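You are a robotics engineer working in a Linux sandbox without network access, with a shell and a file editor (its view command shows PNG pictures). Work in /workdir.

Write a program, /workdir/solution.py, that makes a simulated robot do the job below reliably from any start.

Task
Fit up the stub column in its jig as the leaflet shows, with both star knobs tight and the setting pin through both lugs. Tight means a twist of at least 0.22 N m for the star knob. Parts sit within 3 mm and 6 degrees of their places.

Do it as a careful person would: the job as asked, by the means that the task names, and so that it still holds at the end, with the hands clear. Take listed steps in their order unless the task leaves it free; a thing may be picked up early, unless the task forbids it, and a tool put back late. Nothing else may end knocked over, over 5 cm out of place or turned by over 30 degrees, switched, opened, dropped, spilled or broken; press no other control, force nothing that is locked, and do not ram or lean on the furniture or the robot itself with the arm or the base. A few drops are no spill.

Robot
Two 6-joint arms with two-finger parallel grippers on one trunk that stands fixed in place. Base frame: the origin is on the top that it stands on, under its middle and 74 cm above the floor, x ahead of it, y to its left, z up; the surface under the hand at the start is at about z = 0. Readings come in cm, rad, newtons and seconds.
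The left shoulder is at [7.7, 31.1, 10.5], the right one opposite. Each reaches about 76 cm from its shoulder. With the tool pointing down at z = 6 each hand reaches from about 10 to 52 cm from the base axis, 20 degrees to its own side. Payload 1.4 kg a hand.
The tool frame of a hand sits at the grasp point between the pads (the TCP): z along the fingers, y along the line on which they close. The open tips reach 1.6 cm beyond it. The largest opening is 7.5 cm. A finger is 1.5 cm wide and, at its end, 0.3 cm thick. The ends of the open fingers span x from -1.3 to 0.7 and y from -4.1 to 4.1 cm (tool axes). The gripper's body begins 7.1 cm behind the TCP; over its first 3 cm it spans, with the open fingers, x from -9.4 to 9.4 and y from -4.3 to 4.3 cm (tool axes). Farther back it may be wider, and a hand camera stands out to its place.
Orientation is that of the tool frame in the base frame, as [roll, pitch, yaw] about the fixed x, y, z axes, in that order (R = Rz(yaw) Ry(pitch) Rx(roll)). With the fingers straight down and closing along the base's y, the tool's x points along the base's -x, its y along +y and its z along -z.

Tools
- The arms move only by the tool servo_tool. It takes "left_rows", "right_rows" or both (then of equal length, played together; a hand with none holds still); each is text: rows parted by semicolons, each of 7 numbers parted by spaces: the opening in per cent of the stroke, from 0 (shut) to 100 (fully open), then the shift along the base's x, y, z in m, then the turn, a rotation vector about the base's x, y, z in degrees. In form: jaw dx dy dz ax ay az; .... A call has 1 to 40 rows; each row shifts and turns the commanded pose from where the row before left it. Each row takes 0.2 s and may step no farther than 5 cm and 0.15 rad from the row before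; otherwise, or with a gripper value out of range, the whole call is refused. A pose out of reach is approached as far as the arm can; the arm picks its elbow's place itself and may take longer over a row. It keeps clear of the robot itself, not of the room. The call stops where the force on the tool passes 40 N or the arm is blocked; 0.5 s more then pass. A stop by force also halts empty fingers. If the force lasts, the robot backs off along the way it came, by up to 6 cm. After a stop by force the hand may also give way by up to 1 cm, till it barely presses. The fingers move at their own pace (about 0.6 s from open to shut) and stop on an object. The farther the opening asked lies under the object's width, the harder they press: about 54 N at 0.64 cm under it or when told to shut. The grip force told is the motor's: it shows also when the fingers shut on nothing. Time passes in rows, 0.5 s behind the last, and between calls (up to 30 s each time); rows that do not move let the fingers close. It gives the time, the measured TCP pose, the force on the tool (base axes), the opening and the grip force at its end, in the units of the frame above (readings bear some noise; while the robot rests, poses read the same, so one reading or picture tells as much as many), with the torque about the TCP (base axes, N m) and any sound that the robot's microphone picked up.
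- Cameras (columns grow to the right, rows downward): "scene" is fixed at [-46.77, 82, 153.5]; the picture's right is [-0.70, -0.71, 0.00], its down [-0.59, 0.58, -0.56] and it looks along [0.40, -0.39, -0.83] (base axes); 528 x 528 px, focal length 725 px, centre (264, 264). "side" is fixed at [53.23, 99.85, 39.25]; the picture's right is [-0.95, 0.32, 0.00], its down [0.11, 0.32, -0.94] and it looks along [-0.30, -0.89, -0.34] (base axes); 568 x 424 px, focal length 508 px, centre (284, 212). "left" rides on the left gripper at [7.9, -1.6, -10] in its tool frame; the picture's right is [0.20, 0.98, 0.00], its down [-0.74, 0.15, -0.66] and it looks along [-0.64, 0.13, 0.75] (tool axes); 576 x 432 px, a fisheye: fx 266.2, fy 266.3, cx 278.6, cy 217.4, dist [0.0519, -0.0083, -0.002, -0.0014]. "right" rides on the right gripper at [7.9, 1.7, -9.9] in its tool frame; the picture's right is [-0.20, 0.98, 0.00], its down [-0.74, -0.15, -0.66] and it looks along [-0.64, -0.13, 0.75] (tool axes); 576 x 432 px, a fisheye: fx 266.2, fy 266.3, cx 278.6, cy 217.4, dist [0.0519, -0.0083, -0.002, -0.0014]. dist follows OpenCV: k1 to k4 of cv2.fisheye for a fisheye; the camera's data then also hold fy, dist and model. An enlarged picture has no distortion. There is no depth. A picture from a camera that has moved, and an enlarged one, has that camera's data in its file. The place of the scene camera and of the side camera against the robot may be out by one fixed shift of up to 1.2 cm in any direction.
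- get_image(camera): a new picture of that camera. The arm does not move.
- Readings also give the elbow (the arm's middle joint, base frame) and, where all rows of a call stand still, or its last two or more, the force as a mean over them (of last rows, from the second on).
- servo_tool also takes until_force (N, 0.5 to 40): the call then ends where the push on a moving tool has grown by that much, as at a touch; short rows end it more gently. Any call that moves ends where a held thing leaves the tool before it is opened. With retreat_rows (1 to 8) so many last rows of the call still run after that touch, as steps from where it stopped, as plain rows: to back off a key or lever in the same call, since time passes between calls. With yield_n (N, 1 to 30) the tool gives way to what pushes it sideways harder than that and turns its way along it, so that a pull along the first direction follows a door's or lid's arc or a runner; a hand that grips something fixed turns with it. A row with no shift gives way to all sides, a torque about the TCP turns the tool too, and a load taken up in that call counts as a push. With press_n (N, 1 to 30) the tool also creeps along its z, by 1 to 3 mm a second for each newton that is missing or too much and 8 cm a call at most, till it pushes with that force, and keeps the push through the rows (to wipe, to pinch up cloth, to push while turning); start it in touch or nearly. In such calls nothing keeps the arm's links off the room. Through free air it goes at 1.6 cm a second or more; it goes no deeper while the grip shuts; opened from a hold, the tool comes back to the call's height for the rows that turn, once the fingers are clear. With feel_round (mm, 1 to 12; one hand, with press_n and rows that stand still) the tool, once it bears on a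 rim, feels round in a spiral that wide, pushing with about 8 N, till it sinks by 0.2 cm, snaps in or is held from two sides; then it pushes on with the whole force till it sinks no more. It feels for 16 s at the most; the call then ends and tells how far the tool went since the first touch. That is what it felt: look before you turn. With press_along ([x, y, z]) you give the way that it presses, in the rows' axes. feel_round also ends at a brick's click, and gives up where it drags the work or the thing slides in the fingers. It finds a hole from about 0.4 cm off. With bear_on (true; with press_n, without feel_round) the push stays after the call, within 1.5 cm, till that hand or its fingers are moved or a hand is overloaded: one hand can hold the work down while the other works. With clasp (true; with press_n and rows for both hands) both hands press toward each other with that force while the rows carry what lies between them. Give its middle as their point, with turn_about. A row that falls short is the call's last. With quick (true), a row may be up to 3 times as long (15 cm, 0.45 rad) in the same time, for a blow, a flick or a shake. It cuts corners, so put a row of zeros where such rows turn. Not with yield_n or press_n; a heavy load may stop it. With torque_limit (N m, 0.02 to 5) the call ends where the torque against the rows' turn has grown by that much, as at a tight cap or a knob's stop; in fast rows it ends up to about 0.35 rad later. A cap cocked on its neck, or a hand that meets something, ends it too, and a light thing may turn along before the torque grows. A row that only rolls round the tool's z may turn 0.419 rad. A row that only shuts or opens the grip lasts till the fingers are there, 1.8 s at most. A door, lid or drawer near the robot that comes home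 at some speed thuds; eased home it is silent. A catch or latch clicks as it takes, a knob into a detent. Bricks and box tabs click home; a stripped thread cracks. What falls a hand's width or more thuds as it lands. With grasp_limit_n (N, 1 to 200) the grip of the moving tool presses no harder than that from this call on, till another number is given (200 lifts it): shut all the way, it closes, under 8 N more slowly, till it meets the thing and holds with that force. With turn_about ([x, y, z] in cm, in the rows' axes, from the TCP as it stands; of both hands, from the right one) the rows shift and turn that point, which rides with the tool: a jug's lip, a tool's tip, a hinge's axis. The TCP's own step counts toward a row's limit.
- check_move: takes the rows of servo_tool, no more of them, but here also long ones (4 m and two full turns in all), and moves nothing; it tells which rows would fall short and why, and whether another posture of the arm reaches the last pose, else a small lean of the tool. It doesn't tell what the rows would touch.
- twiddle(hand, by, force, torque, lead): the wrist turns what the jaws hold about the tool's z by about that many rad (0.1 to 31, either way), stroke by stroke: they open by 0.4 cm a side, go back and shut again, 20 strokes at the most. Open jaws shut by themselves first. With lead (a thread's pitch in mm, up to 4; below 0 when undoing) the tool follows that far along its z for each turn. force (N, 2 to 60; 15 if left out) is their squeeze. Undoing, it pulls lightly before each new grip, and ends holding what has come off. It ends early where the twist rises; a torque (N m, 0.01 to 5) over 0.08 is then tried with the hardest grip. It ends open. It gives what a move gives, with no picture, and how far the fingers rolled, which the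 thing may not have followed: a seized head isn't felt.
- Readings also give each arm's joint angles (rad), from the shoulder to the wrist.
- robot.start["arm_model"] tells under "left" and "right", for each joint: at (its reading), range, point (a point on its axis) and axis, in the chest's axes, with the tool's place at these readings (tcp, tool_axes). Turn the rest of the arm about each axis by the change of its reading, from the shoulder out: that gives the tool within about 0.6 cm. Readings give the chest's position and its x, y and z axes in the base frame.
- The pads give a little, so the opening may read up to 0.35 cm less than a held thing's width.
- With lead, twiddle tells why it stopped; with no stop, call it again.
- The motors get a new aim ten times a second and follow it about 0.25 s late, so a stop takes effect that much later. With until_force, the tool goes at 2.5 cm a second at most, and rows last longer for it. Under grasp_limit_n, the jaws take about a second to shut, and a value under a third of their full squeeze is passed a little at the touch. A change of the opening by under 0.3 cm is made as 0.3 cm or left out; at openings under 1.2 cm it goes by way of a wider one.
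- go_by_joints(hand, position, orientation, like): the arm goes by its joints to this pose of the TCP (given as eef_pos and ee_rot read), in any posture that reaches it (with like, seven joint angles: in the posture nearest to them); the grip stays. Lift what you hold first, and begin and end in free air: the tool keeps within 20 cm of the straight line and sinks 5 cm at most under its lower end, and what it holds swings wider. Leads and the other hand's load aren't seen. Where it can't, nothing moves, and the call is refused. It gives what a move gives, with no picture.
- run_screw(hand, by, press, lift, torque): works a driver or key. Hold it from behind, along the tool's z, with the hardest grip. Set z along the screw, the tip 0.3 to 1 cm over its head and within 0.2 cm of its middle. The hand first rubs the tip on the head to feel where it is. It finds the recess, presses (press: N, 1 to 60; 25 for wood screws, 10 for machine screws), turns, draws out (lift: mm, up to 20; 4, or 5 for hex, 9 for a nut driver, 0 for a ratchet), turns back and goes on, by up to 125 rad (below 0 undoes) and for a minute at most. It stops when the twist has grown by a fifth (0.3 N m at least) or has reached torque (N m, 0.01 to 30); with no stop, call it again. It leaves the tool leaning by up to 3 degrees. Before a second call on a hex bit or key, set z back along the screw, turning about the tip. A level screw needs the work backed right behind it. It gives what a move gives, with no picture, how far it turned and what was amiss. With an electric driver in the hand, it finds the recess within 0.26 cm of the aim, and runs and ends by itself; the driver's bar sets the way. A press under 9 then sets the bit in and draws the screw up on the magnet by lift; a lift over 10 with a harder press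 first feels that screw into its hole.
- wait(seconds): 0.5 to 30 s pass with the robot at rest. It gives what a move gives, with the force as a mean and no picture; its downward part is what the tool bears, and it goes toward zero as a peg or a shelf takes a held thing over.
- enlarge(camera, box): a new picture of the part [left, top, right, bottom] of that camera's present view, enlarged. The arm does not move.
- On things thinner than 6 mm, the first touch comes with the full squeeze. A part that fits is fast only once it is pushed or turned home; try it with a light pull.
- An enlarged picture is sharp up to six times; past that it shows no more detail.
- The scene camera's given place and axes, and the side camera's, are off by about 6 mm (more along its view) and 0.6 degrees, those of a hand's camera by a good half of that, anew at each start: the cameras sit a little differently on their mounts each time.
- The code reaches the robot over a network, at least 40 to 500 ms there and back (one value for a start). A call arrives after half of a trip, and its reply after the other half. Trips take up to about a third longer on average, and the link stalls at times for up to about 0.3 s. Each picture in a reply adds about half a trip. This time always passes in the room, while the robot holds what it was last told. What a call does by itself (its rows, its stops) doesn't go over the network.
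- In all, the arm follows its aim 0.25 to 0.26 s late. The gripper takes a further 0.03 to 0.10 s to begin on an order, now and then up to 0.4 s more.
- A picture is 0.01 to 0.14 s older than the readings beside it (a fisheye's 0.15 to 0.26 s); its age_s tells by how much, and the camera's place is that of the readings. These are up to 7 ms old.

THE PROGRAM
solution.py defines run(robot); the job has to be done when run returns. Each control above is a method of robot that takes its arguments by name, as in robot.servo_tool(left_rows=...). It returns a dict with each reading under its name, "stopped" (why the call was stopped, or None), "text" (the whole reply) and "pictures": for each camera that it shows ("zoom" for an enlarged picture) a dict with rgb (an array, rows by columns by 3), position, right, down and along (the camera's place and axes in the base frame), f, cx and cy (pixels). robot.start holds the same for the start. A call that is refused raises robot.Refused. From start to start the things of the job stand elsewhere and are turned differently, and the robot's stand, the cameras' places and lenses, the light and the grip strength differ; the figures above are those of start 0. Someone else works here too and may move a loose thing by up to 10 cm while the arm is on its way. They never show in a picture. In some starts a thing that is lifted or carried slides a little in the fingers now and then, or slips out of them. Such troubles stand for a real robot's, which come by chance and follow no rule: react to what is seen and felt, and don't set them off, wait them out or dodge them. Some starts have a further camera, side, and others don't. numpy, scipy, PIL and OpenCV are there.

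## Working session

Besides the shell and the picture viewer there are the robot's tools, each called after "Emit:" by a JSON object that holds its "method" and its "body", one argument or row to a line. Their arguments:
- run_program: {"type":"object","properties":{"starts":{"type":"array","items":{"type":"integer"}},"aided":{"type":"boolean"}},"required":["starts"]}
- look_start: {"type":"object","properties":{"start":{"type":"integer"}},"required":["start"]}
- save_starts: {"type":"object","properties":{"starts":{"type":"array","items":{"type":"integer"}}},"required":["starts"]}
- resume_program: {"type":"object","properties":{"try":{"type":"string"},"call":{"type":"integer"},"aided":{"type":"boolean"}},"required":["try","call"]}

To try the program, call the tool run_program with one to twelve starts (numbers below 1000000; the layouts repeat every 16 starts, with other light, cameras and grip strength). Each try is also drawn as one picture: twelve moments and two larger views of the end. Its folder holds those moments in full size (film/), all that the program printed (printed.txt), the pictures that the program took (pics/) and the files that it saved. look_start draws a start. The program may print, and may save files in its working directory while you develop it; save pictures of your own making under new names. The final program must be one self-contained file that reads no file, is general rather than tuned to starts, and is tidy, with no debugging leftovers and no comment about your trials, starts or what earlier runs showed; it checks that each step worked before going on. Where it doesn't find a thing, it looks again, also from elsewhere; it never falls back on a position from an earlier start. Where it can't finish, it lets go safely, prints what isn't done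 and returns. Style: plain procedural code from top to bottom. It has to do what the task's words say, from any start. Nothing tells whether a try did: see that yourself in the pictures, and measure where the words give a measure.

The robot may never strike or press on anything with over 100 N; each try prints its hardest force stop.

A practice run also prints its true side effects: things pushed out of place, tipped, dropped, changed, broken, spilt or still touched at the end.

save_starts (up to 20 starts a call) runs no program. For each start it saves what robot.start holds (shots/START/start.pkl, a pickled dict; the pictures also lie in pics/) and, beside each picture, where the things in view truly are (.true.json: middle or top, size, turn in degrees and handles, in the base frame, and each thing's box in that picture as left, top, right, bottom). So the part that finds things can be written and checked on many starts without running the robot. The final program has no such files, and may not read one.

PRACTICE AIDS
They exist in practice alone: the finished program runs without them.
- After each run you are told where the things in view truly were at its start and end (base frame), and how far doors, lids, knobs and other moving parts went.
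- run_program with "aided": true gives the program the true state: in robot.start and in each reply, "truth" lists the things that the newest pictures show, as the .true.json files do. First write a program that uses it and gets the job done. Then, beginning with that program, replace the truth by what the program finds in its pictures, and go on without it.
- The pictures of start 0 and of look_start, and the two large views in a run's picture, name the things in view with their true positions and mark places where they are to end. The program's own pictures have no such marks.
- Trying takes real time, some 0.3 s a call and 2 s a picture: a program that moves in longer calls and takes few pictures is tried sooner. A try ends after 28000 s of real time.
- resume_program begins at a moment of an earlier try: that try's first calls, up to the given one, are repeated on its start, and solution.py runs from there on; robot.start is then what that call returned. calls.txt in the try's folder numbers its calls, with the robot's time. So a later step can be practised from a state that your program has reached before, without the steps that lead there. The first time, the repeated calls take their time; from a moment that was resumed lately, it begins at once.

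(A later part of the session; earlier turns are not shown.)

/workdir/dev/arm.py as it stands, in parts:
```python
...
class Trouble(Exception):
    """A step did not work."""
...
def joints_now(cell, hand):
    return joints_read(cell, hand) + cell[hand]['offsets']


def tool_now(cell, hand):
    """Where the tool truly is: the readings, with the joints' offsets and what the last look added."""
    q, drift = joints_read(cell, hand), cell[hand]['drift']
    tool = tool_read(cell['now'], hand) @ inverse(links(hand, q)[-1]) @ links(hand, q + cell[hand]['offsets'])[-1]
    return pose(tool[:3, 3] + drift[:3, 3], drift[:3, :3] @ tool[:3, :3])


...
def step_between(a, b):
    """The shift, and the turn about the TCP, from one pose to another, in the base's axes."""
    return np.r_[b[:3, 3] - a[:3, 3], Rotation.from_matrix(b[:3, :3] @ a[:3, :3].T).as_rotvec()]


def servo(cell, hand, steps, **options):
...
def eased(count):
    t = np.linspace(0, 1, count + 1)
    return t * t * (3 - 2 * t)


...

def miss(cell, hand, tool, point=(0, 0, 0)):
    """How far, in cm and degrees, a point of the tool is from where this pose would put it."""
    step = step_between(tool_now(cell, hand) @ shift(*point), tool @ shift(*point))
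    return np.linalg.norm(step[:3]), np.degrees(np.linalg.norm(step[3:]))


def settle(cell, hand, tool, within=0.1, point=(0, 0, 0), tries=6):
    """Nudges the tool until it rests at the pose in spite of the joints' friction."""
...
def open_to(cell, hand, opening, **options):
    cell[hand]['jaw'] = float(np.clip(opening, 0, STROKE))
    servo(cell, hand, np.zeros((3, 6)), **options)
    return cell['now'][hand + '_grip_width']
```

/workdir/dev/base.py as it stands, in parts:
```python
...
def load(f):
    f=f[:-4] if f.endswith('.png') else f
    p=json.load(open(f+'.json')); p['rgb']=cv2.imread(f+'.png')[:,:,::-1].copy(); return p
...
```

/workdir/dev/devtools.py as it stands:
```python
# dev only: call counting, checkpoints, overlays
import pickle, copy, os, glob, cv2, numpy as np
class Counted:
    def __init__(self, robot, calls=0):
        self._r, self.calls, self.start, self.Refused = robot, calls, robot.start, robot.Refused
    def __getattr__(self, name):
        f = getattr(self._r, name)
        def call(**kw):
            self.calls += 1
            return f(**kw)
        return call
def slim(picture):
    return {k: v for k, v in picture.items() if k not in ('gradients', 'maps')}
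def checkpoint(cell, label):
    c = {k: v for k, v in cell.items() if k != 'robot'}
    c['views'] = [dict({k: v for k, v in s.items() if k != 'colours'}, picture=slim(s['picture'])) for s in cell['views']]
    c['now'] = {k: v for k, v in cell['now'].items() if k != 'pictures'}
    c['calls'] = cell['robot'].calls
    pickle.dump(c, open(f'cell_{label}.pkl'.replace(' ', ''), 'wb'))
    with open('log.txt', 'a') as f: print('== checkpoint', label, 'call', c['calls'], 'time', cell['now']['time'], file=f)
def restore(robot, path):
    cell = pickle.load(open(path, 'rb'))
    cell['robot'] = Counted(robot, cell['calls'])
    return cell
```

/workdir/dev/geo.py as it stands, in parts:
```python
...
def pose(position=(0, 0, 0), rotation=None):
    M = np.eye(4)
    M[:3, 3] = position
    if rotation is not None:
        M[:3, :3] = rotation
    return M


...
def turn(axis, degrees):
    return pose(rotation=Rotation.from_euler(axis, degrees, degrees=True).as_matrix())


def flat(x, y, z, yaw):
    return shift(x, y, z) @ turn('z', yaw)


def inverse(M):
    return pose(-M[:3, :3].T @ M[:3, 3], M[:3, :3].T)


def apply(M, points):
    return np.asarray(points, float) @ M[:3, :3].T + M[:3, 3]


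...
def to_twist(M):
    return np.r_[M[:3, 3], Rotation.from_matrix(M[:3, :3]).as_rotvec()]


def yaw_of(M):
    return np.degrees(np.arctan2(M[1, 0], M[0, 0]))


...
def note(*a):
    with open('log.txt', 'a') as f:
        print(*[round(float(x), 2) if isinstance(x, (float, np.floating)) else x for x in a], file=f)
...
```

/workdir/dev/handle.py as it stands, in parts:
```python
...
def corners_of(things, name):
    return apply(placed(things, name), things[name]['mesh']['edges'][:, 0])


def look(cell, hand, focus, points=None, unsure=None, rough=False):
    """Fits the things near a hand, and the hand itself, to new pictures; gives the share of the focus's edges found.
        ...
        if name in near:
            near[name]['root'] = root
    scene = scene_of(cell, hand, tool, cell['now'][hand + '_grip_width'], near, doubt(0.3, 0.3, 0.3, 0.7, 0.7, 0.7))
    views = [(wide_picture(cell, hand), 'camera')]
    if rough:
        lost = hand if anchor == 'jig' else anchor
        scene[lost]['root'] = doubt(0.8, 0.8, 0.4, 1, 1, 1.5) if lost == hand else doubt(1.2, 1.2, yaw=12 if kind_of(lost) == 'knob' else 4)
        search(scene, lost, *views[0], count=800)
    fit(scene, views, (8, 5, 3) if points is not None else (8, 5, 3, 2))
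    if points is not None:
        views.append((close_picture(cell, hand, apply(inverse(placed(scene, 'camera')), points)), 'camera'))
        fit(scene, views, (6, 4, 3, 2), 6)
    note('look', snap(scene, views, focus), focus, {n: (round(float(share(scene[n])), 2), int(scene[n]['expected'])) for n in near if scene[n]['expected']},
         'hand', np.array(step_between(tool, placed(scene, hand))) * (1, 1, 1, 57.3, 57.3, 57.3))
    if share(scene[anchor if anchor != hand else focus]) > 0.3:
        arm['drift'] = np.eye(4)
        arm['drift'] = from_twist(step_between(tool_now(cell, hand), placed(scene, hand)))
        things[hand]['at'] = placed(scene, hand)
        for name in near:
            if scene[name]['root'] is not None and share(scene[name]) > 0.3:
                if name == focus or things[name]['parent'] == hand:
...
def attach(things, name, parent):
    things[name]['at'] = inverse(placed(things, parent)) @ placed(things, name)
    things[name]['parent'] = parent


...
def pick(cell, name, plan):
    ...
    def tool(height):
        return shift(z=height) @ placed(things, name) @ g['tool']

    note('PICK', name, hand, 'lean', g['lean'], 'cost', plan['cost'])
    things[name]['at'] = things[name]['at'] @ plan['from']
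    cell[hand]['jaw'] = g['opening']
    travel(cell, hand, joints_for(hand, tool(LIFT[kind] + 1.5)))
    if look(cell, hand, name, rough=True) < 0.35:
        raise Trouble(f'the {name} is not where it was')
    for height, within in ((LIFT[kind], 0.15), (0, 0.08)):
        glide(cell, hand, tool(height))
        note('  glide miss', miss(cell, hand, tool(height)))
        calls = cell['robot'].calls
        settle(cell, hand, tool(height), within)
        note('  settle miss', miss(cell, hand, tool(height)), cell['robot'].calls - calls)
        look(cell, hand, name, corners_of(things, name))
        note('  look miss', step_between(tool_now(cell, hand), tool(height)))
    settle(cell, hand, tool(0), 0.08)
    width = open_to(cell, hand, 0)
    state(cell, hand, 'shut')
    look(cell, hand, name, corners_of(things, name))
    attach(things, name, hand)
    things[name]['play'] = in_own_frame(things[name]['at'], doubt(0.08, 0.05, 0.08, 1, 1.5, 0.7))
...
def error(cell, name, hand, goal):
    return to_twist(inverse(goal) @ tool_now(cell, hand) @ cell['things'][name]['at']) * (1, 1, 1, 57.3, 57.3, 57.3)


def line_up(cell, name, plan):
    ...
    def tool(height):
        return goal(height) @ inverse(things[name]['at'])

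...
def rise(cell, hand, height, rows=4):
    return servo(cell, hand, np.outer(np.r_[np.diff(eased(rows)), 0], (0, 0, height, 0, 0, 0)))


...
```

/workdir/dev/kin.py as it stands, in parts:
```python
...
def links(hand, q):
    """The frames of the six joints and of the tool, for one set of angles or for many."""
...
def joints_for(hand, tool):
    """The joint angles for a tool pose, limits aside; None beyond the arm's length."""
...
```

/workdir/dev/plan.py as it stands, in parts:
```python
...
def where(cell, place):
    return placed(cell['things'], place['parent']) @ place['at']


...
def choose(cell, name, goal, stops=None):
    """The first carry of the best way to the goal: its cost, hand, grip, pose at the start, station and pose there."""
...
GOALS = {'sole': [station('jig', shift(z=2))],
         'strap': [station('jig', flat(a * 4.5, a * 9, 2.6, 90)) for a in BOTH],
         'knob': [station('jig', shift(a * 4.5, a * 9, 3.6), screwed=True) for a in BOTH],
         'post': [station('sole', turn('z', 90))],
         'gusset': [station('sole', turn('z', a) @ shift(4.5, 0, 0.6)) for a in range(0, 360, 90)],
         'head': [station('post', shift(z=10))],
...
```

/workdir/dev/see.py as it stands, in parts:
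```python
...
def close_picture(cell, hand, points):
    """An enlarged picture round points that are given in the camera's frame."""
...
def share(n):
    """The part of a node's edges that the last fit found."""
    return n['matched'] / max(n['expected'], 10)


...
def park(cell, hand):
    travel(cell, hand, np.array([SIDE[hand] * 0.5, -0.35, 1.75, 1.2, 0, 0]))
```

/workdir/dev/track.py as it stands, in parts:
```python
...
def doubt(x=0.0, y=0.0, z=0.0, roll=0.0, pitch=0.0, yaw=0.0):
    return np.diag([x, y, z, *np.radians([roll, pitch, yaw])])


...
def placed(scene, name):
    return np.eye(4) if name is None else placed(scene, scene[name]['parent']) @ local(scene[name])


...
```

```bash
/workdir/dev/L
```

```text
/workdir/runs/014_start8
look 1 sole {'jig': (0.74, 566), 'rest': (0.38, 212), 'sole': (0.77, 896), 'head': (0.74, 33), 'knob 1': (0.76, 79)} hand [ 0.01 -0.13 -0.1  -0.11 -0.17 -0.04]
   moved sole [-0.06 -0.01  0.02  0.06 -0.18  0.04] sd [0.   0.01 0.01 0.08 0.08 0.04]
RELEASED sole 0.77 [-0.06 -0.01  0.02  0.06 -0.18  0.04]
PICK strap 1 left lean 0 cost 2.08
look 2 strap 1 {'post': (0.88, 61), 'strap 1': (0.88, 93)} hand [-0.02 -0.02 -0.32 -0.38 -0.69 -0.04]
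   moved strap 1 [ 0.18 -0.17  0.    0.    0.    0.69] sd [0.27 0.26 0.   0.   0.   0.71]
  glide miss (np.float64(0.18484179676963808), np.float64(0.3330125432812921))
  settle miss (np.float64(0.09475868047573699), np.float64(0.20920861304815636)) 1
look 3 strap 1 {'post': (0.82, 49), 'strap 1': (0.77, 451)} hand [ 0.01  0.01 -0.03 -0.12  0.02  0.03]
   moved strap 1 [-0.03  0.01  0.    0.    0.   -0.01] sd [0.25 0.25 0.   0.   0.   0.64]
  look miss [ 0.06  0.01 -0.02  0.   -0.   -0.  ]
  glide miss (np.float64(0.20204837763227937), np.float64(0.1348628986465507))
  settle miss (np.float64(0.07467888574162386), np.float64(0.3086933145525092)) 4
look 4 strap 1 {'post': (0.94, 23), 'strap 1': (0.78, 489)} hand [ 0.01  0.02  0.02 -0.06  0.13 -0.  ]
   moved strap 1 [-0.05 -0.03  0.    0.    0.   -0.2 ] sd [0.25 0.25 0.   0.   0.   0.64]
  look miss [-0.01 -0.11 -0.04 -0.   -0.   -0.01]
   shut t 217.9 F [1.1 2.4 2.7] M [0.05 0.05 0.  ] w 2.38 50.9 stop None
look 5 strap 1 {'post': (0.95, 25), 'strap 1': (0.76, 344)} hand [-0.    0.   -0.    0.15  0.03 -0.  ]
   moved strap 1 [-0.01  0.01  0.    0.    0.   -0.1 ] sd [0.25 0.25 0.   0.   0.   0.64]
   lifted t 221.5 F [ 0.3 -0.4 -1.9] M [ 0.07 -0.01 -0.01] w 2.38 51.0 stop None
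look 6 strap 1 {'post': (0.85, 60), 'strap 1': (0.76, 339)} hand [-0.04  0.   -0.16  0.09 -0.15 -0.  ]
   moved strap 1 [-0.    0.    0.01  0.01  0.06  0.04] sd [0.01 0.   0.01 0.17 0.08 0.05]
look 7 jig {'jig': (0.81, 408), 'rest': (0.87, 105), 'sole': (0.84, 175), 'head': (0.67, 36), 'strap 1': (0.64, 81)} hand [ 0.07  0.2  -0.09  0.48 -0.05 -0.01]
   moved strap 1 [ 0.02 -0.01 -0.05  0.26 -0.58  0.12] sd [0.03 0.02 0.05 0.77 0.51 0.34]
  hover error [-0.23  0.04  0.24 -0.55 -0.42  0.49]
  settled [ 0.04  0.   -0.05 -0.1  -0.13 -0.09] 6
look 8 jig {'jig': (0.71, 656), 'rest': (0.89, 83), 'sole': (0.87, 229), 'head': (0.58, 18), 'strap 1': (0.75, 306)} hand [-0.04 -0.02  0.    0.02  0.03 -0.16]
   moved strap 1 [-0.    0.02  0.03  0.01  0.35 -0.17] sd [0.01 0.   0.01 0.19 0.1  0.05]
  gate error [ 0.05 -0.02 -0.02 -0.12  0.24 -0.43]
  lowered [ 0.01  0.02 -0.07  0.29  0.07 -0.43] [0.6, 0.1, 0.5]
look 9 strap 1 {'jig': (0.66, 761), 'rest': (0.9, 83), 'sole': (0.81, 270), 'head': (0.64, 27), 'strap 1': (0.73, 343)} hand [0.04 0.01 0.02 0.03 0.09 0.16]
   moved strap 1 [ 0.03 -0.04 -0.17 -1.66 -1.36 -0.57] sd [0.01 0.   0.02 0.19 0.15 0.05]
RELEASED strap 1 0.73 [ 0.03 -0.04 -0.17 -1.66 -1.36 -0.57]
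== checkpoint strap 1 call 143 time 253.3
PICK strap 2 left lean 12 cost 2.35
look 10 strap 2 {'rest': (0.78, 75), 'head': (0.77, 72), 'strap 2': (0.87, 91)} hand [-0.1  -0.02 -0.09 -0.21  0.69 -0.14]
   moved strap 2 [ 0.14 -0.05  0.    0.    0.    0.32] sd [0.27 0.27 0.   0.   0.   0.71]
  glide miss (np.float64(0.32754977029613075), np.float64(0.4942076144342904))
  settle miss (np.float64(0.12873841409901138), np.float64(0.43734923921994484)) 2
look 11 strap 2 {'rest': (0.73, 64), 'head': (0.78, 50), 'strap 2': (0.81, 448)} hand [ 0.    0.   -0.22 -0.13 -0.34  0.04]
   moved strap 2 [-0.01 -0.06  0.    0.    0.   -0.06] sd [0.25 0.25 0.   0.   0.   0.64]
  look miss [ 0.08 -0.09  0.11 -0.    0.01 -0.01]
  glide miss (np.float64(0.5001253979975411), np.float64(0.9293436620669421))
  settle miss (np.float64(0.039382274337083245), np.float64(0.28034059235847636)) 1
look 12 strap 2 {'rest': (0.83, 74), 'head': (0.76, 36), 'strap 2': (0.76, 490)} hand [-0.03  0.03  0.02 -0.16 -0.2  -0.02]
   moved strap 2 [ 0.01 -0.1   0.    0.    0.   -0.21] sd [0.25 0.25 0.   0.   0.   0.64]
  look miss [ 0.12 -0.12 -0.04  0.01  0.   -0.  ]
   shut t 276.9 F [-1.   0.   1.3] M [-0.05  0.   -0.02] w 2.38 50.9 stop None
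look 13 strap 2 {'rest': (0.81, 74), 'head': (0.77, 36), 'strap 2': (0.77, 359)} hand [-0.    0.01 -0.03 -0.14 -0.07 -0.01]
   moved strap 2 [-0.01  0.01  0.    0.    0.   -0.15] sd [0.25 0.25 0.   0.   0.   0.64]
   lifted t 280.6 F [-1.6 -1.  -2.5] M [0.01 0.01 0.  ] w 2.38 50.6 stop None
look 14 strap 2 {'rest': (0.78, 67), 'head': (0.8, 59), 'strap 2': (0.73, 362)} hand [-0.01  0.01  0.2   0.7   0.28 -0.01]
   moved strap 2 [ 0.06  0.01 -0.05  0.06 -0.2   0.04] sd [0.01 0.   0.01 0.12 0.06 0.04]
look 15 jig {'jig': (0.87, 222), 'sole': (0.83, 223), 'holder': (0.79, 61), 'gusset 1': (0.63, 11), 'gusset 2': (0.55, 7), 'gusset 3': (0.38, 6), 'gusset 4': (0.19, 2), 'lug 1': (0.47, 20), 'lug 2': (0.59, 35), 'pin': (0.92, 11), 
   moved strap 2 [ 0.03  0.01 -0.03  0.09 -0.46 -0.05] sd [0.04 0.02 0.04 0.77 0.41 0.31]
  hover error [-0.29  0.27  0.19  0.4  -0.48  0.54]
  settled [-0.01  0.01  0.02 -0.18  0.15  0.14] 4
look 16 jig {'jig': (0.72, 340), 'sole': (0.83, 331), 'holder': (0.83, 90), 'gusset 1': (0.26, 5), 'lug 1': (0.56, 12), 'lug 2': (0.54, 24), 'pin': (0.51, 6), 'strap 2': (0.69, 296), 'knob 1': (0.82, 42)} hand [-0.06  0.01  0.03 -
   moved strap 2 [-0.01 -0.01  0.02 -0.26  0.27  0.  ] sd [0.01 0.   0.01 0.17 0.08 0.06]
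  gate error [-0.03 -0.05  0.07 -0.4   0.35 -0.08]
  lowered [ 0.16  0.03 -0.06  0.   -0.16 -0.11] [0.4, -1.2, 1.5]
look 17 strap 2 {'jig': (0.62, 499), 'sole': (0.8, 275), 'holder': (0.87, 58), 'gusset 1': (0.79, 16), 'gusset 2': (0.14, 2), 'lug 1': (0.51, 22), 'lug 2': (0.68, 34), 'pin': (0.71, 11), 'strap 2': (0.46, 358), 'knob 1': (0.81, 40
   moved strap 2 [  0.16  -0.02   0.14  -1.48 -10.22  -1.34] sd [0.01 0.01 0.02 0.23 0.17 0.07]
RELEASED strap 2 0.46 [  0.16  -0.02   0.14  -1.48 -10.22  -1.34]
== checkpoint strap 2 call 180 time 308.4
```

```bash
cd /workdir/runs/014_start8; python - <<'EOF'
import cv2,numpy as np
a=[cv2.imread(f'snaps/{k:03d}.jpg')[:,576:] for k in (9,16,17)]
g=lambda im:(255*(im/255.)**0.6).astype(np.uint8)
cv2.imwrite('/tmp/a.png',g(np.hstack(a)))
EOF
```

```text
(no output)
```

View /tmp/a.png

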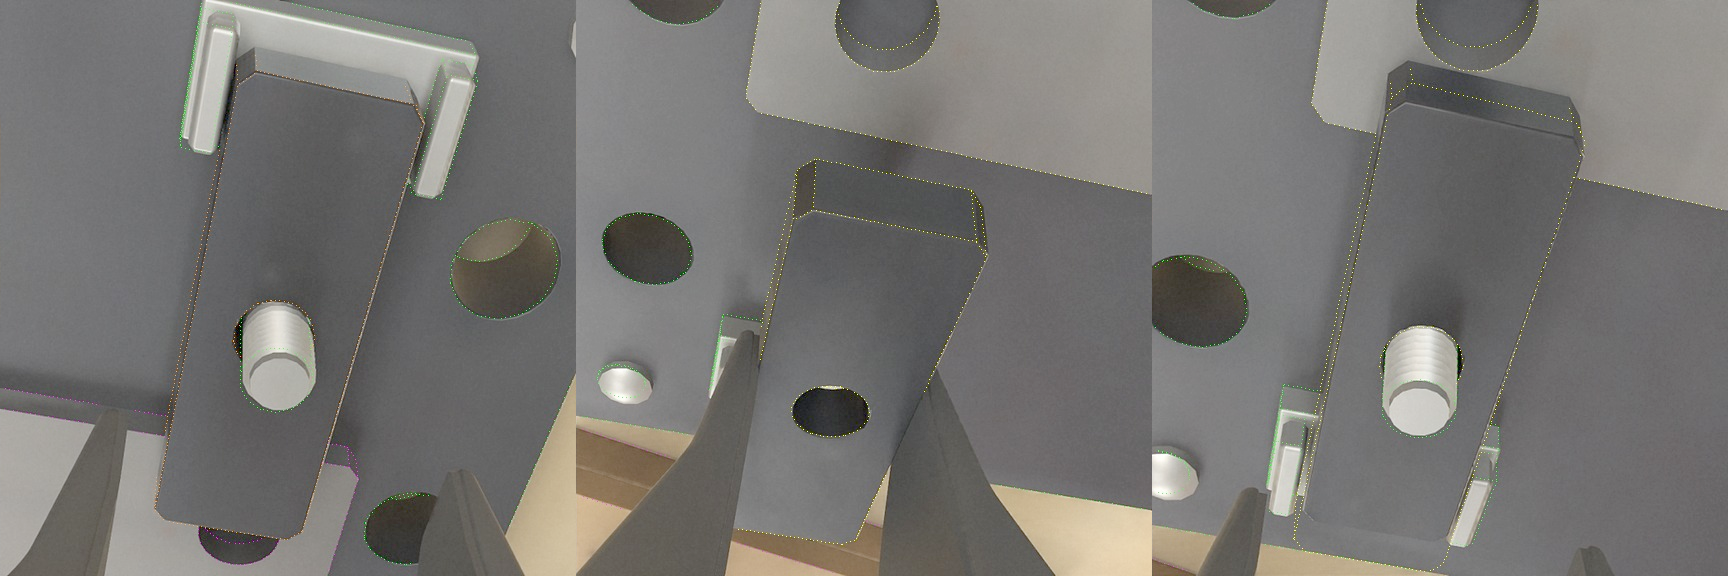

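```bash
cd /workdir; python - <<'EOF'
s=open('dev/handle.py').read()
old=s[s.index("    fit(scene, views, (8, 5, 3) if"):s.index("    note('look', snap")]
new='''    plays = {name: scene[name]['root'] for name in near if tops[name] != name}
    for name in plays:
        scene[name]['root'] = None
    fit(scene, views, (7, 4))
    for name, root in plays.items():
        scene[name]['root'] = root
    fit(scene, views, (3, 2))
    if points is not None:
        views.append((close_picture(cell, hand, apply(inverse(placed(scene, 'camera')), points)), 'camera'))
        fit(scene, views, (5, 3, 2), 6)
'''
s=s.replace(old,new)
s=s.replace("{n: (round(float(share(scene[n])), 2), int(scene[n]['expected'])) for n in near if scene[n]['expected']},","' '.join(f\"{n[:3]}{n[-1]}={share(scene[n]):.2f}/{scene[n]['expected']:.0f}\" for n in near if n in (focus, anchor) or tops[n] == hand),")
s=s.replace("miss(cell, hand, tool(height)))","np.array(miss(cell, hand, tool(height))))").replace("miss(cell, hand, tool(height)), cell","np.array(miss(cell, hand, tool(height))), cell")
open('dev/handle.py','w').write(s)
EOF
cat > solution.py <<'EOF'
import sys; sys.path.insert(0,'/workdir/dev')
from handle import *
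from devtools import *
def run(robot):
    cell=restore(robot,'/workdir/runs/014_start8/cell_strap2.pkl')
    T=cell['things']
    T['strap 2']['at']=GOALS['strap'][0]['at']@turn('z',0) if T['strap 2']['at'][0,3]<0 else GOALS['strap'][1]['at']
    goals=list(GOALS['knob']); names=['knob 1','knob 2']
    name='knob 1'; plan=choose(cell,name,goals[0]); note(plan['place'],plan['hand'])
    hand=plan['hand']
    park(cell,'left' if hand=='right' else 'right')
    pick(cell,name,plan)
    G=line_up(cell,name,plan)
    pickle.dump((plan,G),open('plan.pkl','wb'))
    checkpoint(cell,'gate')
    for k in range(5):
        rise(cell,hand,-0.3,1)
        note(k,error(cell,name,hand,G),cell['now'][hand+'_wrist_force'],cell['now'][hand+'_moment'])
    checkpoint(cell,'on')
    note(joints_now(cell,hand))
    cell['now']=cell['robot'].twiddle(hand=hand,by=6.3,force=15,lead=1.5)
    print(cell['now']['text'])
    note(error(cell,name,hand,G),joints_now(cell,hand))
    cell['now']=cell['robot'].twiddle(hand=hand,by=31,force=15,lead=1.5,torque=0.35)
    print(cell['now']['text'])
    note(error(cell,name,hand,G),joints_now(cell,hand))
    checkpoint(cell,'twiddled')
EOF
```

```text
(no output)
```

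Emit:
{"method": "resume_program", "body": {
  "try": "runs/014_start8",
  "call": 180
}}

```text
start 8: the program ran to its end; ended at 508 s after 45 calls; force stops 0; side effects: none; picture: runs/015_start8/film.png
truly, at the start (base frame, cm): sole plate middle [33.1, 40.3, 2.3], turned -93.0 degrees; slotted head plate middle [46.1, 39.6, 2.3], turned -93.0 degrees; square post middle [13.9, 47.8, 5.3], turned -38.0 degrees; stiffener gusset middle [25.3, -6.2, 4.7], turned 165.0 degrees; stiffener gusset middle [24.0, -11.0, 4.7], turned 165.0 degrees; stiffener gusset middle [22.7, -15.8, 4.7], turned 165.0 degrees; stiffener gusset middle [21.4, -20.7, 4.7], turned 165.0 degrees; fork lug middle [33.4, -8.3, 3.9], turned 165.0 degrees; fork lug middle [32.1, -13.2, 3.9], turned 165.0 degrees; setting pin middle [30.1, -20.9, 3.4], turned -105.0 degrees; clamp strap middle [22.8, 62.2, 0.5], turned -65.0 degrees; clamp strap middle [44.5, 55.7, 0.5], turned 30.0 degrees; star knob middle [47.3, 5.1, 1.2], turned -92.0 degrees; star knob middle [55.1, -23.4, 1.2], turned -156.0 degrees; plate rest middle [38.4, 40.0, 1.0], turned -93.0 degrees; gusset holder middle [27.4, -14.5, 1.6], turned -105.0 degrees
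truly, at the end (base frame, cm): sole plate middle [32.0, 15.0, 2.3], turned -180.0 degrees; slotted head plate middle [46.1, 39.6, 2.3], turned -93.0 degrees; square post middle [13.9, 47.8, 5.3], turned -38.0 degrees; stiffener gusset middle [25.3, -6.2, 4.7], turned 165.0 degrees; stiffener gusset middle [24.0, -11.0, 4.7], turned 165.0 degrees; stiffener gusset middle [22.7, -15.8, 4.7], turned 165.0 degrees; stiffener gusset middle [21.4, -20.7, 4.7], turned 165.0 degrees; fork lug middle [33.4, -8.3, 3.9], turned 165.0 degrees; fork lug middle [32.1, -13.2, 3.9], turned 165.0 degrees; setting pin middle [30.1, -20.9, 3.4], turned -105.0 degrees; clamp strap middle [36.4, 24.1, 3.1], turned 90.0 degrees; clamp strap middle [27.5, 5.9, 3.1], turned -88.0 degrees; star knob middle [27.5, 6.0, 5.7], turned 31.0 degrees; star knob middle [55.1, -23.4, 1.2], turned -156.0 degrees; gusset holder middle [27.4, -14.5, 1.6], turned -105.0 degrees; stub column leaflet middle [62.6, 6.3, 13.3], turned -86.0 degrees
time: 440.5
left_eef_pos: [27.19, 5.57, 6.13]
left_ee_rot: [3.122, -0.005, 0.113]
left_wrist_force: [0.7, 0.3, 0.5]
left_mean force: [0.07, 0.36, -0.17]
left_moment: [0.01, -0.04, -0.03]
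left_grip_width: 7.49
left_gripper_force: 0.0
left_joint angles: [0.976, 0.124, 0.0, 1.951, 1.047, 1.567, -2.054]
left_elbow: [8.89, 25.7, 36.7]
right_eef_pos: [29.78, -41.5, 23.45]
right_ee_rot: [3.056, 0.627, 2.562]
right_wrist_force: [0.1, -0.5, 0.3]
right_mean force: [-0.1, 0.02, 0.04]
right_moment: [-0.02, -0.04, 0.01]
right_grip_width: 7.49
right_gripper_force: 0.0
right_joint angles: [-0.482, -0.36, 0.0, 1.754, 1.117, 1.543, 0.079]
right_elbow: [-0.5, -26.6, 35.19]
chest position: [-0.01, -0.01, 10.51]
chest axes: [[1.0, 0.0, 0.0], [0.0, 1.0, 0.0], [0.0, 0.0, 1.0]]
fingers rolled: 1.623
strokes: 5
time: 508.1
left_eef_pos: [27.04, 5.81, 5.72]
left_ee_rot: [-3.127, -0.035, 0.098]
left_wrist_force: [-0.2, 0.3, 0.9]
left_mean force: [0.5, 0.56, 1.19]
left_moment: [0.07, -0.01, 0.04]
left_grip_width: 7.49
left_gripper_force: 0.1
left_joint angles: [0.997, 0.131, 0.0, 1.967, 1.04, 1.609, -2.047]
left_elbow: [8.91, 25.4, 36.69]
right_eef_pos: [29.79, -41.49, 23.45]
right_ee_rot: [3.056, 0.627, 2.562]
right_wrist_force: [0.2, -0.1, 0.7]
right_mean force: [0.02, 0.07, 0.02]
right_moment: [0.0, 0.0, -0.02]
right_grip_width: 7.49
right_gripper_force: 0.1
right_joint angles: [-0.482, -0.36, 0.0, 1.754, 1.117, 1.543, 0.079]
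right_elbow: [-0.5, -26.6, 35.19]
chest position: [-0.01, -0.01, 10.51]
chest axes: [[1.0, 0.0, 0.0], [0.0, 1.0, 0.0], [0.0, 0.0, 1.0]]
fingers rolled: 0.052
strokes: 3
```

```bash
/workdir/dev/L
```

```text
/workdir/runs/015_start8
{'parent': 'jig', 'at': array([[ 1. ,  0. ,  0. , -4.5],
       [ 0. ,  1. ,  0. , -9. ],
       [ 0. ,  0. ,  1. ,  3.6],
       [ 0. ,  0. ,  0. ,  1. ]]), 'screwed': True} left
PICK knob 1 left lean 0 cost 3.89
look 1 knob 1 kno1=0.74/70 hand [-0.06 -0.37 -0.36  0.5  -0.35 -0.34]
   moved knob 1 [-0.05  0.09  0.    0.    0.   -0.61] sd [0.03 0.02 0.   0.   0.   0.88]
  glide miss [0.21 0.78]
  settle miss [0.12 0.17] 2
look 2 knob 1 kno1=0.65/504 hand [-0.02  0.1  -0.18  0.3   0.24  0.1 ]
   moved knob 1 [-0.1   0.07  0.    0.    0.    0.02] sd [0.02 0.01 0.   0.   0.   0.09]
  look miss [ 0.02 -0.28  0.23 -0.01 -0.   -0.  ]
  glide miss [0.67 0.51]
  settle miss [0.12 0.11] 6
look 3 knob 1 kno1=0.64/551 hand [-0.01  0.15  0.04 -0.06 -0.15  0.21]
   moved knob 1 [0.01 0.   0.   0.   0.   0.17] sd [0.02 0.01 0.   0.   0.   0.12]
  look miss [-0.01 -0.13  0.08  0.    0.    0.  ]
   shut t 340.3 F [ 2.1 -1.4 -0.1] M [-0.02  0.04 -0.01] w 3.28 51.1 stop None
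look 4 knob 1 kno1=0.63/490 hand [ 0.02  0.06  0.02  0.06  0.07 -0.01]
   moved knob 1 [-0.02 -0.07  0.    0.    0.   -0.01] sd [0.02 0.01 0.   0.   0.   0.12]
   lifted t 344.0 F [ 0.6 -0.6 -1.7] M [-0.03 -0.03 -0.03] w 3.28 50.4 stop None
look 5 knob 1 kno1=0.60/494 hand [ 0.13 -0.1   0.12 -0.13 -0.23  0.06]
   moved knob 1 [-0.01  0.01  0.01  0.31  0.22  0.09] sd [0.   0.   0.   0.09 0.06 0.07]
look 6 jig jigg=0.83/258 kno1=0.72/85 hand [ 0.07  0.09 -0.27  0.52 -0.52  0.  ]
   moved knob 1 [-0.01 -0.   -0.    0.12 -0.32  0.1 ] sd [0.04 0.03 0.04 0.67 0.61 0.52]
  hover error [0.2  0.29 0.09 0.16 0.37 0.68]
  settled [-0.02 -0.01  0.04  0.04 -0.14 -0.18] 2
look 7 jig jigg=0.65/444 kno1=0.68/369 hand [-0.11  0.04  0.01  0.03  0.   -0.24]
   moved knob 1 [-0.01 -0.01  0.03 -0.43  0.56 -0.16] sd [0.01 0.01 0.01 0.12 0.09 0.1 ]
  gate error [-0.12 -0.09  0.08 -0.37  0.44 -0.58]
  settled [ 0.03  0.02  0.02 -0.01 -0.19  0.05] 4
look 8 jig jigg=0.67/443 kno1=0.68/366 hand [-0.07 -0.02 -0.    0.1   0.06 -0.18]
   moved knob 1 [-0.    0.   -0.    0.06  0.09  0.04] sd [0.01 0.01 0.01 0.12 0.09 0.11]
  gate error [ 0.01 -0.05  0.01  0.05  0.01 -0.1 ]
== checkpoint gate call 218 time 364.1
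0 [ 0.04 -0.02  1.28  0.04  0.01 -0.1 ] [1.3, -1.4, 3.0] [0.02, 0.01, -0.05]
1 [ 0.05 -0.03  1.28  0.04  0.01 -0.1 ] [2.3, -3.3, 5.3] [0.05, 0.02, -0.01]
2 [ 0.05 -0.03  1.27  0.16  0.02 -0.09] [2.5, -3.4, 6.1] [0.11, 0.07, 0.04]
3 [ 0.04 -0.04  1.24  0.16 -0.15 -0.09] [2.3, -4.2, 9.5] [0.12, 0.08, 0.04]
4 [ 0.05 -0.05  1.23  0.17 -0.44 -0.1 ] [3.9, -3.0, 10.0] [0.07, 0.11, 0.01]
== checkpoint on call 223 time 370.3
[-0.9   0.35  1.61  1.16 -0.01 -0.17]
[  -0.23    0.06    0.03    0.57    0.67 -114.92] [-1.01  0.11  1.96  1.07 -0.01 -2.07]
[  -0.55    0.16   -0.36    1.01    3.75 -115.76] [-1.03  0.12  1.97  1.06  0.04 -2.06]
== checkpoint twiddled call 225 time 508.1
```

```bash
cd /workdir/runs/015_start8; ls film; tail -4 calls.txt; python -c "
import pickle
c=pickle.load(open('cell_twiddled.pkl','rb')); print({k:v for k,v in c['now'].items() if k!='text' and 'right' not in k})"
```

```text
00_179s.png
01_189s.png
02_212s.png
03_231s.png
04_243s.png
05_275s.png
06_290s.png
07_322s.png
08_340s.png
09_360s.png
10_508s.png
11_508s.png
222 369.2 s servo_tool
223 370.3 s servo_tool
224 440.5 s twiddle
225 508.1 s twiddle
{'stopped': None, 'time': 508.1, 'left_eef_pos': [27.04, 5.81, 5.72], 'left_ee_rot': [-3.127, -0.035, 0.098], 'left_wrist_force': [-0.2, 0.3, 0.9], 'left_mean force': [0.5, 0.56, 1.19], 'left_moment': [0.07, -0.01, 0.04], 'left_grip_width': 7.49, 'left_gripper_force': 0.1, 'left_joint angles': [0.997, 0.131, 0.0, 1.967, 1.04, 1.609, -2.047], 'left_elbow': [8.91, 25.4, 36.69], 'chest position': [-0.01, -0.01, 10.51], 'chest axes': [[1.0, 0.0, 0.0], [0.0, 1.0, 0.0], [0.0, 0.0, 1.0]], 'fingers rolled': 0.052, 'strokes': 3}
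```

View /workdir/runs/015_start8/film.png

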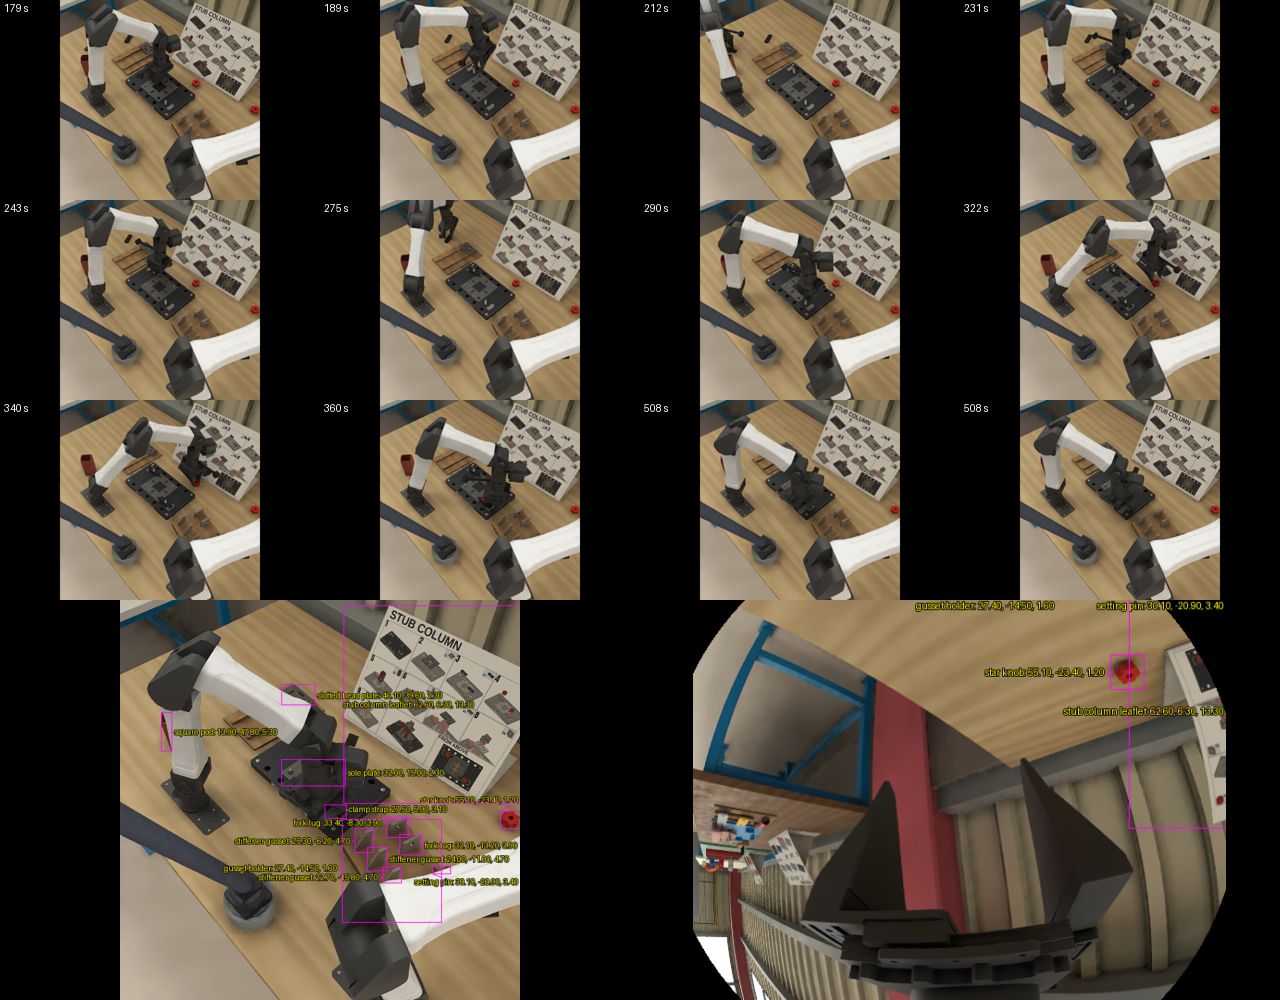

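```bash
cd /workdir; python - <<'EOF'
s=open('dev/arm.py').read()
s=s.replace('''def miss(cell''','''def sweep(cell, hand, tools, **options):
    """Moves the tool as from each of these poses to the next."""
    drift = cell[hand]['drift']
    q = [joints_for(hand, pose(M[:3, 3] - drift[:3, 3], drift[:3, :3].T @ M[:3, :3])) for M in tools]
    if any(angles is None for angles in q):
        raise Trouble(f'the {hand} arm falls short')
    tools = links(hand, np.array(q) - cell[hand]['offsets'])[-1]
    return servo(cell, hand, [step_between(a, b) for a, b in zip(tools, tools[1:])] + [np.zeros(6)], **options)


def miss(cell''')
open('dev/arm.py','w').write(s)
EOF
cat > solution.py <<'EOF'
import sys; sys.path.insert(0,'/workdir/dev')
from handle import *
from devtools import *
def run(robot):
    cell=restore(robot,'/workdir/runs/015_start8/cell_gate.pkl')
    plan,G=pickle.load(open('/workdir/runs/015_start8/plan.pkl','rb'))
    T=cell['things']; hand=plan['hand']; name='knob 1'
    def about(tool,deg,n=None):
        c=pose(where(cell,plan['place'])[:3,3])
        return [c@turn('z',a)@inverse(c)@tool for a in deg*eased(int(abs(deg)/5)+2)]
    def st(label):
        note(label,error(cell,name,hand,G) if T[name]['parent']==hand else '',tool_now(cell,hand)[:3,3],joints_now(cell,hand)[5],cell['now'][hand+'_wrist_force'],cell['now'][hand+'_moment'],cell['now']['stopped'])
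    rise(cell,hand,-0.8,3); st('pressed')
    for k in range(3):
        sweep(cell,hand,about(tool_now(cell,hand),-30)); st('turn')
    look(cell,hand,'jig',corners_of(T,name)); st('look')
    rise(cell,hand,0.3,2); st('eased')
    for k in range(8):
        attach(T,name,'jig'); T[name]['play']=doubt(0.1,0.1,0.2,2,2,5)
        open_to(cell,hand,5.2); st('open')
        sweep(cell,hand,about(tool_now(cell,hand),180)); st('back')
        look(cell,hand,name,corners_of(T,name)); note('KNOB',to_twist(T[name]['at'])*(1,1,1,57.3,57.3,57.3))
        T[name]['at']=T[name]['at']@turn('z',180)
        K=placed(T,name); want=flat(*where(cell,plan['place'])[:2,3],K[2,3],yaw_of(K))@plan['grip']['tool']
        note('miss',step_between(tool_now(cell,hand),want))
        settle(cell,hand,want,0.1)
        open_to(cell,hand,0); st('shut'); attach(T,name,hand)
        sweep(cell,hand,about(tool_now(cell,hand),-180),torque_limit=0.4); st('stroke')
        if cell['now']['stopped']: break
    checkpoint(cell,'strokes')
EOF
```

```text
(no output)
```

Emit:
{"method": "resume_program", "body": {
  "try": "runs/015_start8",
  "call": 218
}}

```text
start 8: the program ran to its end; ended at 574 s after 76 calls; force stops 0; side effects: col knob0 is still touched; picture: runs/016_start8/film.png
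truly, at the start (base frame, cm): sole plate middle [33.1, 40.3, 2.3], turned -93.0 degrees; slotted head plate middle [46.1, 39.6, 2.3], turned -93.0 degrees; square post middle [13.9, 47.8, 5.3], turned -38.0 degrees; stiffener gusset middle [25.3, -6.2, 4.7], turned 165.0 degrees; stiffener gusset middle [24.0, -11.0, 4.7], turned 165.0 degrees; stiffener gusset middle [22.7, -15.8, 4.7], turned 165.0 degrees; stiffener gusset middle [21.4, -20.7, 4.7], turned 165.0 degrees; fork lug middle [33.4, -8.3, 3.9], turned 165.0 degrees; fork lug middle [32.1, -13.2, 3.9], turned 165.0 degrees; setting pin middle [30.1, -20.9, 3.4], turned -105.0 degrees; clamp strap middle [22.8, 62.2, 0.5], turned -65.0 degrees; clamp strap middle [44.5, 55.7, 0.5], turned 30.0 degrees; star knob middle [47.3, 5.1, 1.2], turned -92.0 degrees; star knob middle [55.1, -23.4, 1.2], turned -156.0 degrees; plate rest middle [38.4, 40.0, 1.0], turned -93.0 degrees; gusset holder middle [27.4, -14.5, 1.6], turned -105.0 degrees
truly, at the end (base frame, cm): sole plate middle [32.0, 15.0, 2.3], turned -180.0 degrees; slotted head plate middle [46.1, 39.6, 2.3], turned -93.0 degrees; square post middle [13.9, 47.8, 5.3], turned -38.0 degrees; stiffener gusset middle [25.3, -6.2, 4.7], turned 165.0 degrees; stiffener gusset middle [24.0, -11.0, 4.7], turned 165.0 degrees; stiffener gusset middle [22.7, -15.8, 4.7], turned 165.0 degrees; stiffener gusset middle [21.4, -20.7, 4.7], turned 165.0 degrees; fork lug middle [33.4, -8.3, 3.9], turned 165.0 degrees; fork lug middle [32.1, -13.2, 3.9], turned 165.0 degrees; setting pin middle [30.1, -20.9, 3.4], turned -105.0 degrees; clamp strap middle [36.4, 24.1, 3.1], turned 90.0 degrees; clamp strap middle [27.5, 6.0, 3.1], turned -90.0 degrees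; star knob middle [27.5, 6.0, 5.1], turned 32.0 degrees; star knob middle [55.1, -23.4, 1.2], turned -156.0 degrees; gusset holder middle [27.4, -14.5, 1.6], turned -105.0 degrees; stub column leaflet middle [62.6, 6.3, 13.3], turned -86.0 degrees
```

```bash
/workdir/dev/L | grep -v moved
```

```text
/workdir/runs/016_start8
pressed [ 0.05 -0.02  1.25  0.16  0.07 -0.09] [26.29  5.24  7.14] -0.17 [2.1, -2.8, 6.9] [0.04, 0.07, 0.04] None
turn [ -0.21  -0.2    1.04   0.01   0.15 -28.96] [25.95  5.33  6.92] -0.61 [0.5, 0.9, 2.9] [-0.05, -0.04, 0.0] None
turn [ -0.27  -0.08   1.01   0.01  -0.22 -59.43] [25.95  5.46  6.89] -1.11 [2.3, -4.6, 5.4] [0.31, 0.38, 0.11] None
turn [ -0.33  -0.01   0.99   0.11  -0.16 -89.85] [25.92  5.57  6.87] -1.62 [0.2, -2.1, 3.8] [0.37, 0.4, 0.04] None
look 1 jig jigg=0.79/237 kno1=0.62/491 hand [ 0.32 -0.13  0.1  -0.11  0.03  0.19]
look [ -0.08   0.22   1.07   0.23   0.69 -89.58] [26.24  5.45  6.97] -1.62 [0.2, -2.1, 3.8] [0.37, 0.4, 0.04] None
eased [ -0.08   0.22   1.08   0.23   0.69 -89.58] [26.24  5.45  6.98] -1.62 [-0.6, -1.0, 2.2] [0.06, 0.1, 0.03] None
open  [26.23  5.45  6.98] -1.62 [-0.6, -0.1, 0.3] [0.02, 0.01, 0.02] None
back  [26.33  5.27  6.71] 1.24 [0.5, -0.7, -0.4] [0.02, -0.01, -0.01] None
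look 2 knob 1 jigg=0.72/327 kno1=0.62/563 hand [-0.41 -0.2  -0.09 -0.18 -0.09 -0.04]
KNOB [  -4.61   -9.12    4.64   -0.65   -0.12 -149.4 ]
miss [ 0.26  0.32  0.12  0.   -0.    0.02]
shut  [26.19  5.35  6.82] 1.25 [-0.8, 0.2, -0.2] [-0.1, -0.05, 0.07] None
stroke [ -0.08  -0.29   0.92  -0.65   0.15 -88.78] [25.8   5.24  6.7 ] -1.61 [-1.8, -0.1, -0.7] [-0.39, -0.61, 0.04] None
open  [25.88  5.26  6.71] -1.61 [0.4, -1.6, -0.2] [-0.01, 0.05, 0.04] None
back  [26.8   5.57  6.8 ] 1.22 [0.4, -0.1, -0.7] [0.02, -0.02, -0.02] None
look 3 knob 1 jigg=0.80/339 kno1=0.64/537 hand [-0.01  0.04  0.04 -0.09 -0.03 -0.1 ]
KNOB [  -4.63   -9.13    4.62   -0.92   -0.57 -149.53]
miss [-0.62 -0.23 -0.12  0.01  0.    0.01]
shut  [26.27  5.44  6.73] 1.26 [-0.5, 0.6, 0.0] [0.07, 0.09, 0.0] None
stroke [ -0.13  -0.33   0.94  -0.72   0.17 -89.32] [25.65  5.18  6.65] -1.6 [-2.6, -4.0, -0.4] [-0.03, -0.38, 0.06] None
open  [25.79  5.26  6.68] -1.61 [0.1, -1.4, 0.1] [0.02, 0.06, 0.01] None
back  [26.84  5.57  6.68] 1.23 [0.9, -0.8, 0.3] [0.0, -0.03, 0.0] None
look 4 knob 1 jigg=0.81/346 kno1=0.63/544 hand [-0.02 -0.03 -0.04  0.03  0.05  0.08]
KNOB [  -4.62   -9.13    4.52   -0.73   -0.44 -149.08]
miss [-0.64 -0.15 -0.01 -0.   -0.    0.01]
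shut  [26.19  5.38  6.67] 1.26 [-0.1, 0.5, 0.1] [0.13, 0.17, -0.04] None
stroke [ -0.11  -0.41   0.81  -0.69   0.2  -88.58] [25.68  5.18  6.56] -1.6 [-0.1, -2.4, 0.6] [0.0, 0.02, 0.05] None
open  [25.83  5.25  6.58] -1.61 [0.5, -0.7, 0.2] [-0.01, 0.04, 0.01] None
back  [26.74  5.69  6.66] 1.24 [1.7, -1.6, -0.2] [-0.02, -0.04, -0.03] None
look 5 knob 1 jigg=0.80/339 kno1=0.64/536 hand [-0.    0.    0.05 -0.08  0.07 -0.01]
KNOB [  -4.62   -9.14    4.47   -1.18   -0.35 -148.63]
miss [-0.56 -0.31 -0.14  0.    0.    0.01]
shut  [26.23  5.38  6.63] 1.27 [2.7, -0.2, 1.3] [0.14, 0.17, -0.05] None
stroke [ -0.09  -0.39   0.76  -0.14   0.13 -88.13] [25.66  5.17  6.52] -1.59 [0.0, -1.2, 0.8] [0.0, -0.05, 0.06] None
open  [25.7   5.22  6.5 ] -1.59 [-0.3, -1.4, 0.2] [-0.03, 0.07, 0.02] None
back  [26.98  5.63  6.55] 1.24 [2.0, -0.6, 0.0] [0.02, -0.01, -0.04] None
look 6 knob 1 jigg=0.77/296 kno1=0.65/536 hand [ 0.04 -0.01 -0.03  0.06 -0.07  0.05]
KNOB [  -4.6    -9.13    4.37   -0.67   -0.49 -148.39]
miss [-0.84 -0.23 -0.05 -0.   -0.    0.01]
shut  [26.22  5.37  6.43] 1.27 [-0.3, 0.2, -0.4] [-0.01, 0.03, 0.01] None
stroke [ -0.11  -0.29   0.68  -0.82   0.6  -87.95] [25.77  5.22  6.35] -1.59 [-1.1, -0.2, -1.0] [-0.42, -0.41, 0.07] None
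open  [25.94  5.24  6.41] -1.59 [-0.4, 0.0, -0.6] [0.0, 0.02, 0.07] None
back  [26.54  5.54  6.59] 1.25 [0.3, -0.8, 0.1] [0.01, 0.04, -0.04] None
look 7 knob 1 jigg=0.78/340 kno1=0.63/541 hand [-0.05 -0.    0.03 -0.03  0.13 -0.07]
KNOB [  -4.63   -9.14    4.33   -1.1    -0.4  -147.96]
miss [-0.31 -0.15 -0.18  0.    0.    0.02]
shut  [26.28  5.43  6.43] 1.28 [1.6, 0.3, 0.1] [0.01, 0.02, -0.01] None
stroke [ -0.1   -0.42   0.64  -0.53  -0.34 -88.14] [25.58  5.12  6.34] -1.58 [0.2, -2.3, 0.8] [0.21, 0.17, 0.05] None
open  [25.56  5.26  6.24] -1.59 [1.4, -1.2, -0.4] [-0.03, 0.05, 0.0] None
back  [27.17  5.53  6.35] 1.25 [1.1, -1.5, 0.7] [0.0, 0.03, -0.06] None
look 8 knob 1 jigg=0.78/296 kno1=0.17/551 hand [ 0.03  0.01 -0.02  0.16 -0.06  0.04]
KNOB [  -4.91   -9.12    4.24   -0.77   -0.03 -148.14]
miss [-1.02 -0.15  0.    0.   -0.   -0.  ]
shut  [26.18  5.38  6.35] 1.27 [0.6, 0.2, 0.8] [-0.01, 0.03, -0.02] None
stroke [  0.05  -0.1    0.51  -0.79  -0.1  -88.03] [25.75  5.2   6.23] -1.6 [0.4, -2.1, 0.9] [0.21, 0.19, 0.02] None
open  [25.84  5.26  6.24] -1.6 [-0.8, -0.5, 0.6] [-0.06, 0.04, 0.05] None
back  [26.81  5.55  6.26] 1.25 [1.8, -1.4, 0.4] [0.03, 0.01, 0.0] None
look 9 knob 1 jigg=0.79/347 kno1=0.63/555 hand [-0.03 -0.02 -0.02  0.04 -0.03 -0.09]
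KNOB [  -4.61   -9.14    4.13   -0.82   -0.29 -148.1 ]
miss [-0.6  -0.14 -0.   -0.    0.    0.01]
shut  [26.17  5.34  6.25] 1.28 [1.3, 0.5, -0.8] [-0.04, 0.06, -0.03] None
stroke [ -0.12  -0.43   0.45  -1.03   0.14 -87.48] [25.7   5.19  6.17] -1.58 [-1.7, -1.5, -0.5] [-0.16, -0.23, 0.08] None
== checkpoint strokes call 294 time 574.2
```

```bash
cd /workdir
cat > solution.py <<'EOF'
import sys; sys.path.insert(0,'/workdir/dev')
from handle import *
from devtools import *
def run(robot):
    cell=restore(robot,'/workdir/runs/016_start8/cell_strokes.pkl')
    plan,G=pickle.load(open('/workdir/runs/015_start8/plan.pkl','rb'))
    T=cell['things']; hand=plan['hand']; name='knob 1'
    def about(tool,deg,per=5):
        c=pose(where(cell,plan['place'])[:3,3])
        return [c@turn('z',a)@inverse(c)@tool for a in deg*eased(int(abs(deg)/per)+2)]
    def st(label):
        note(label,tool_now(cell,hand)[:3,3],yaw_of(tool_now(cell,hand)),cell['now'][hand+'_wrist_force'],cell['now'][hand+'_moment'],cell['now'][hand+'_grip_width'],cell['now']['stopped'])
    for k in range(8):
        attach(T,name,'jig'); T[name]['play']=doubt(0.1,0.1,0.2,2,2,5)
        open_to(cell,hand,7.5)
        sweep(cell,hand,about(tool_now(cell,hand),180))
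        T[name]['at']=T[name]['at']@turn('z',180)
        T[name]['at']=flat(-4.6,-9.13,4.13-0.075*(k+1),yaw_of(T[name]['at']))
        look(cell,hand,name); note('KNOB',to_twist(T[name]['at'])*(1,1,1,57.3,57.3,57.3))
        K=placed(T,name); want=flat(*K[:3,3],yaw_of(K))@plan['grip']['tool']
        settle(cell,hand,want,0.15)
        open_to(cell,hand,0); st('shut'); attach(T,name,hand)
        checkpoint(cell,f'shut{k}')
        sweep(cell,hand,about(tool_now(cell,hand),-180),torque_limit=0.3); st('stroke')
        if cell['now']['stopped']: break
    print(cell['now']['text'])
    for k in range(3):
        servo(cell,hand,np.zeros((3,6))); st('still')
    checkpoint(cell,'stopped')
    for k in range(5):
        sweep(cell,hand,about(tool_now(cell,hand),-3,1)); st('more')
    checkpoint(cell,'tight')
EOF
```

```text
(no output)
```

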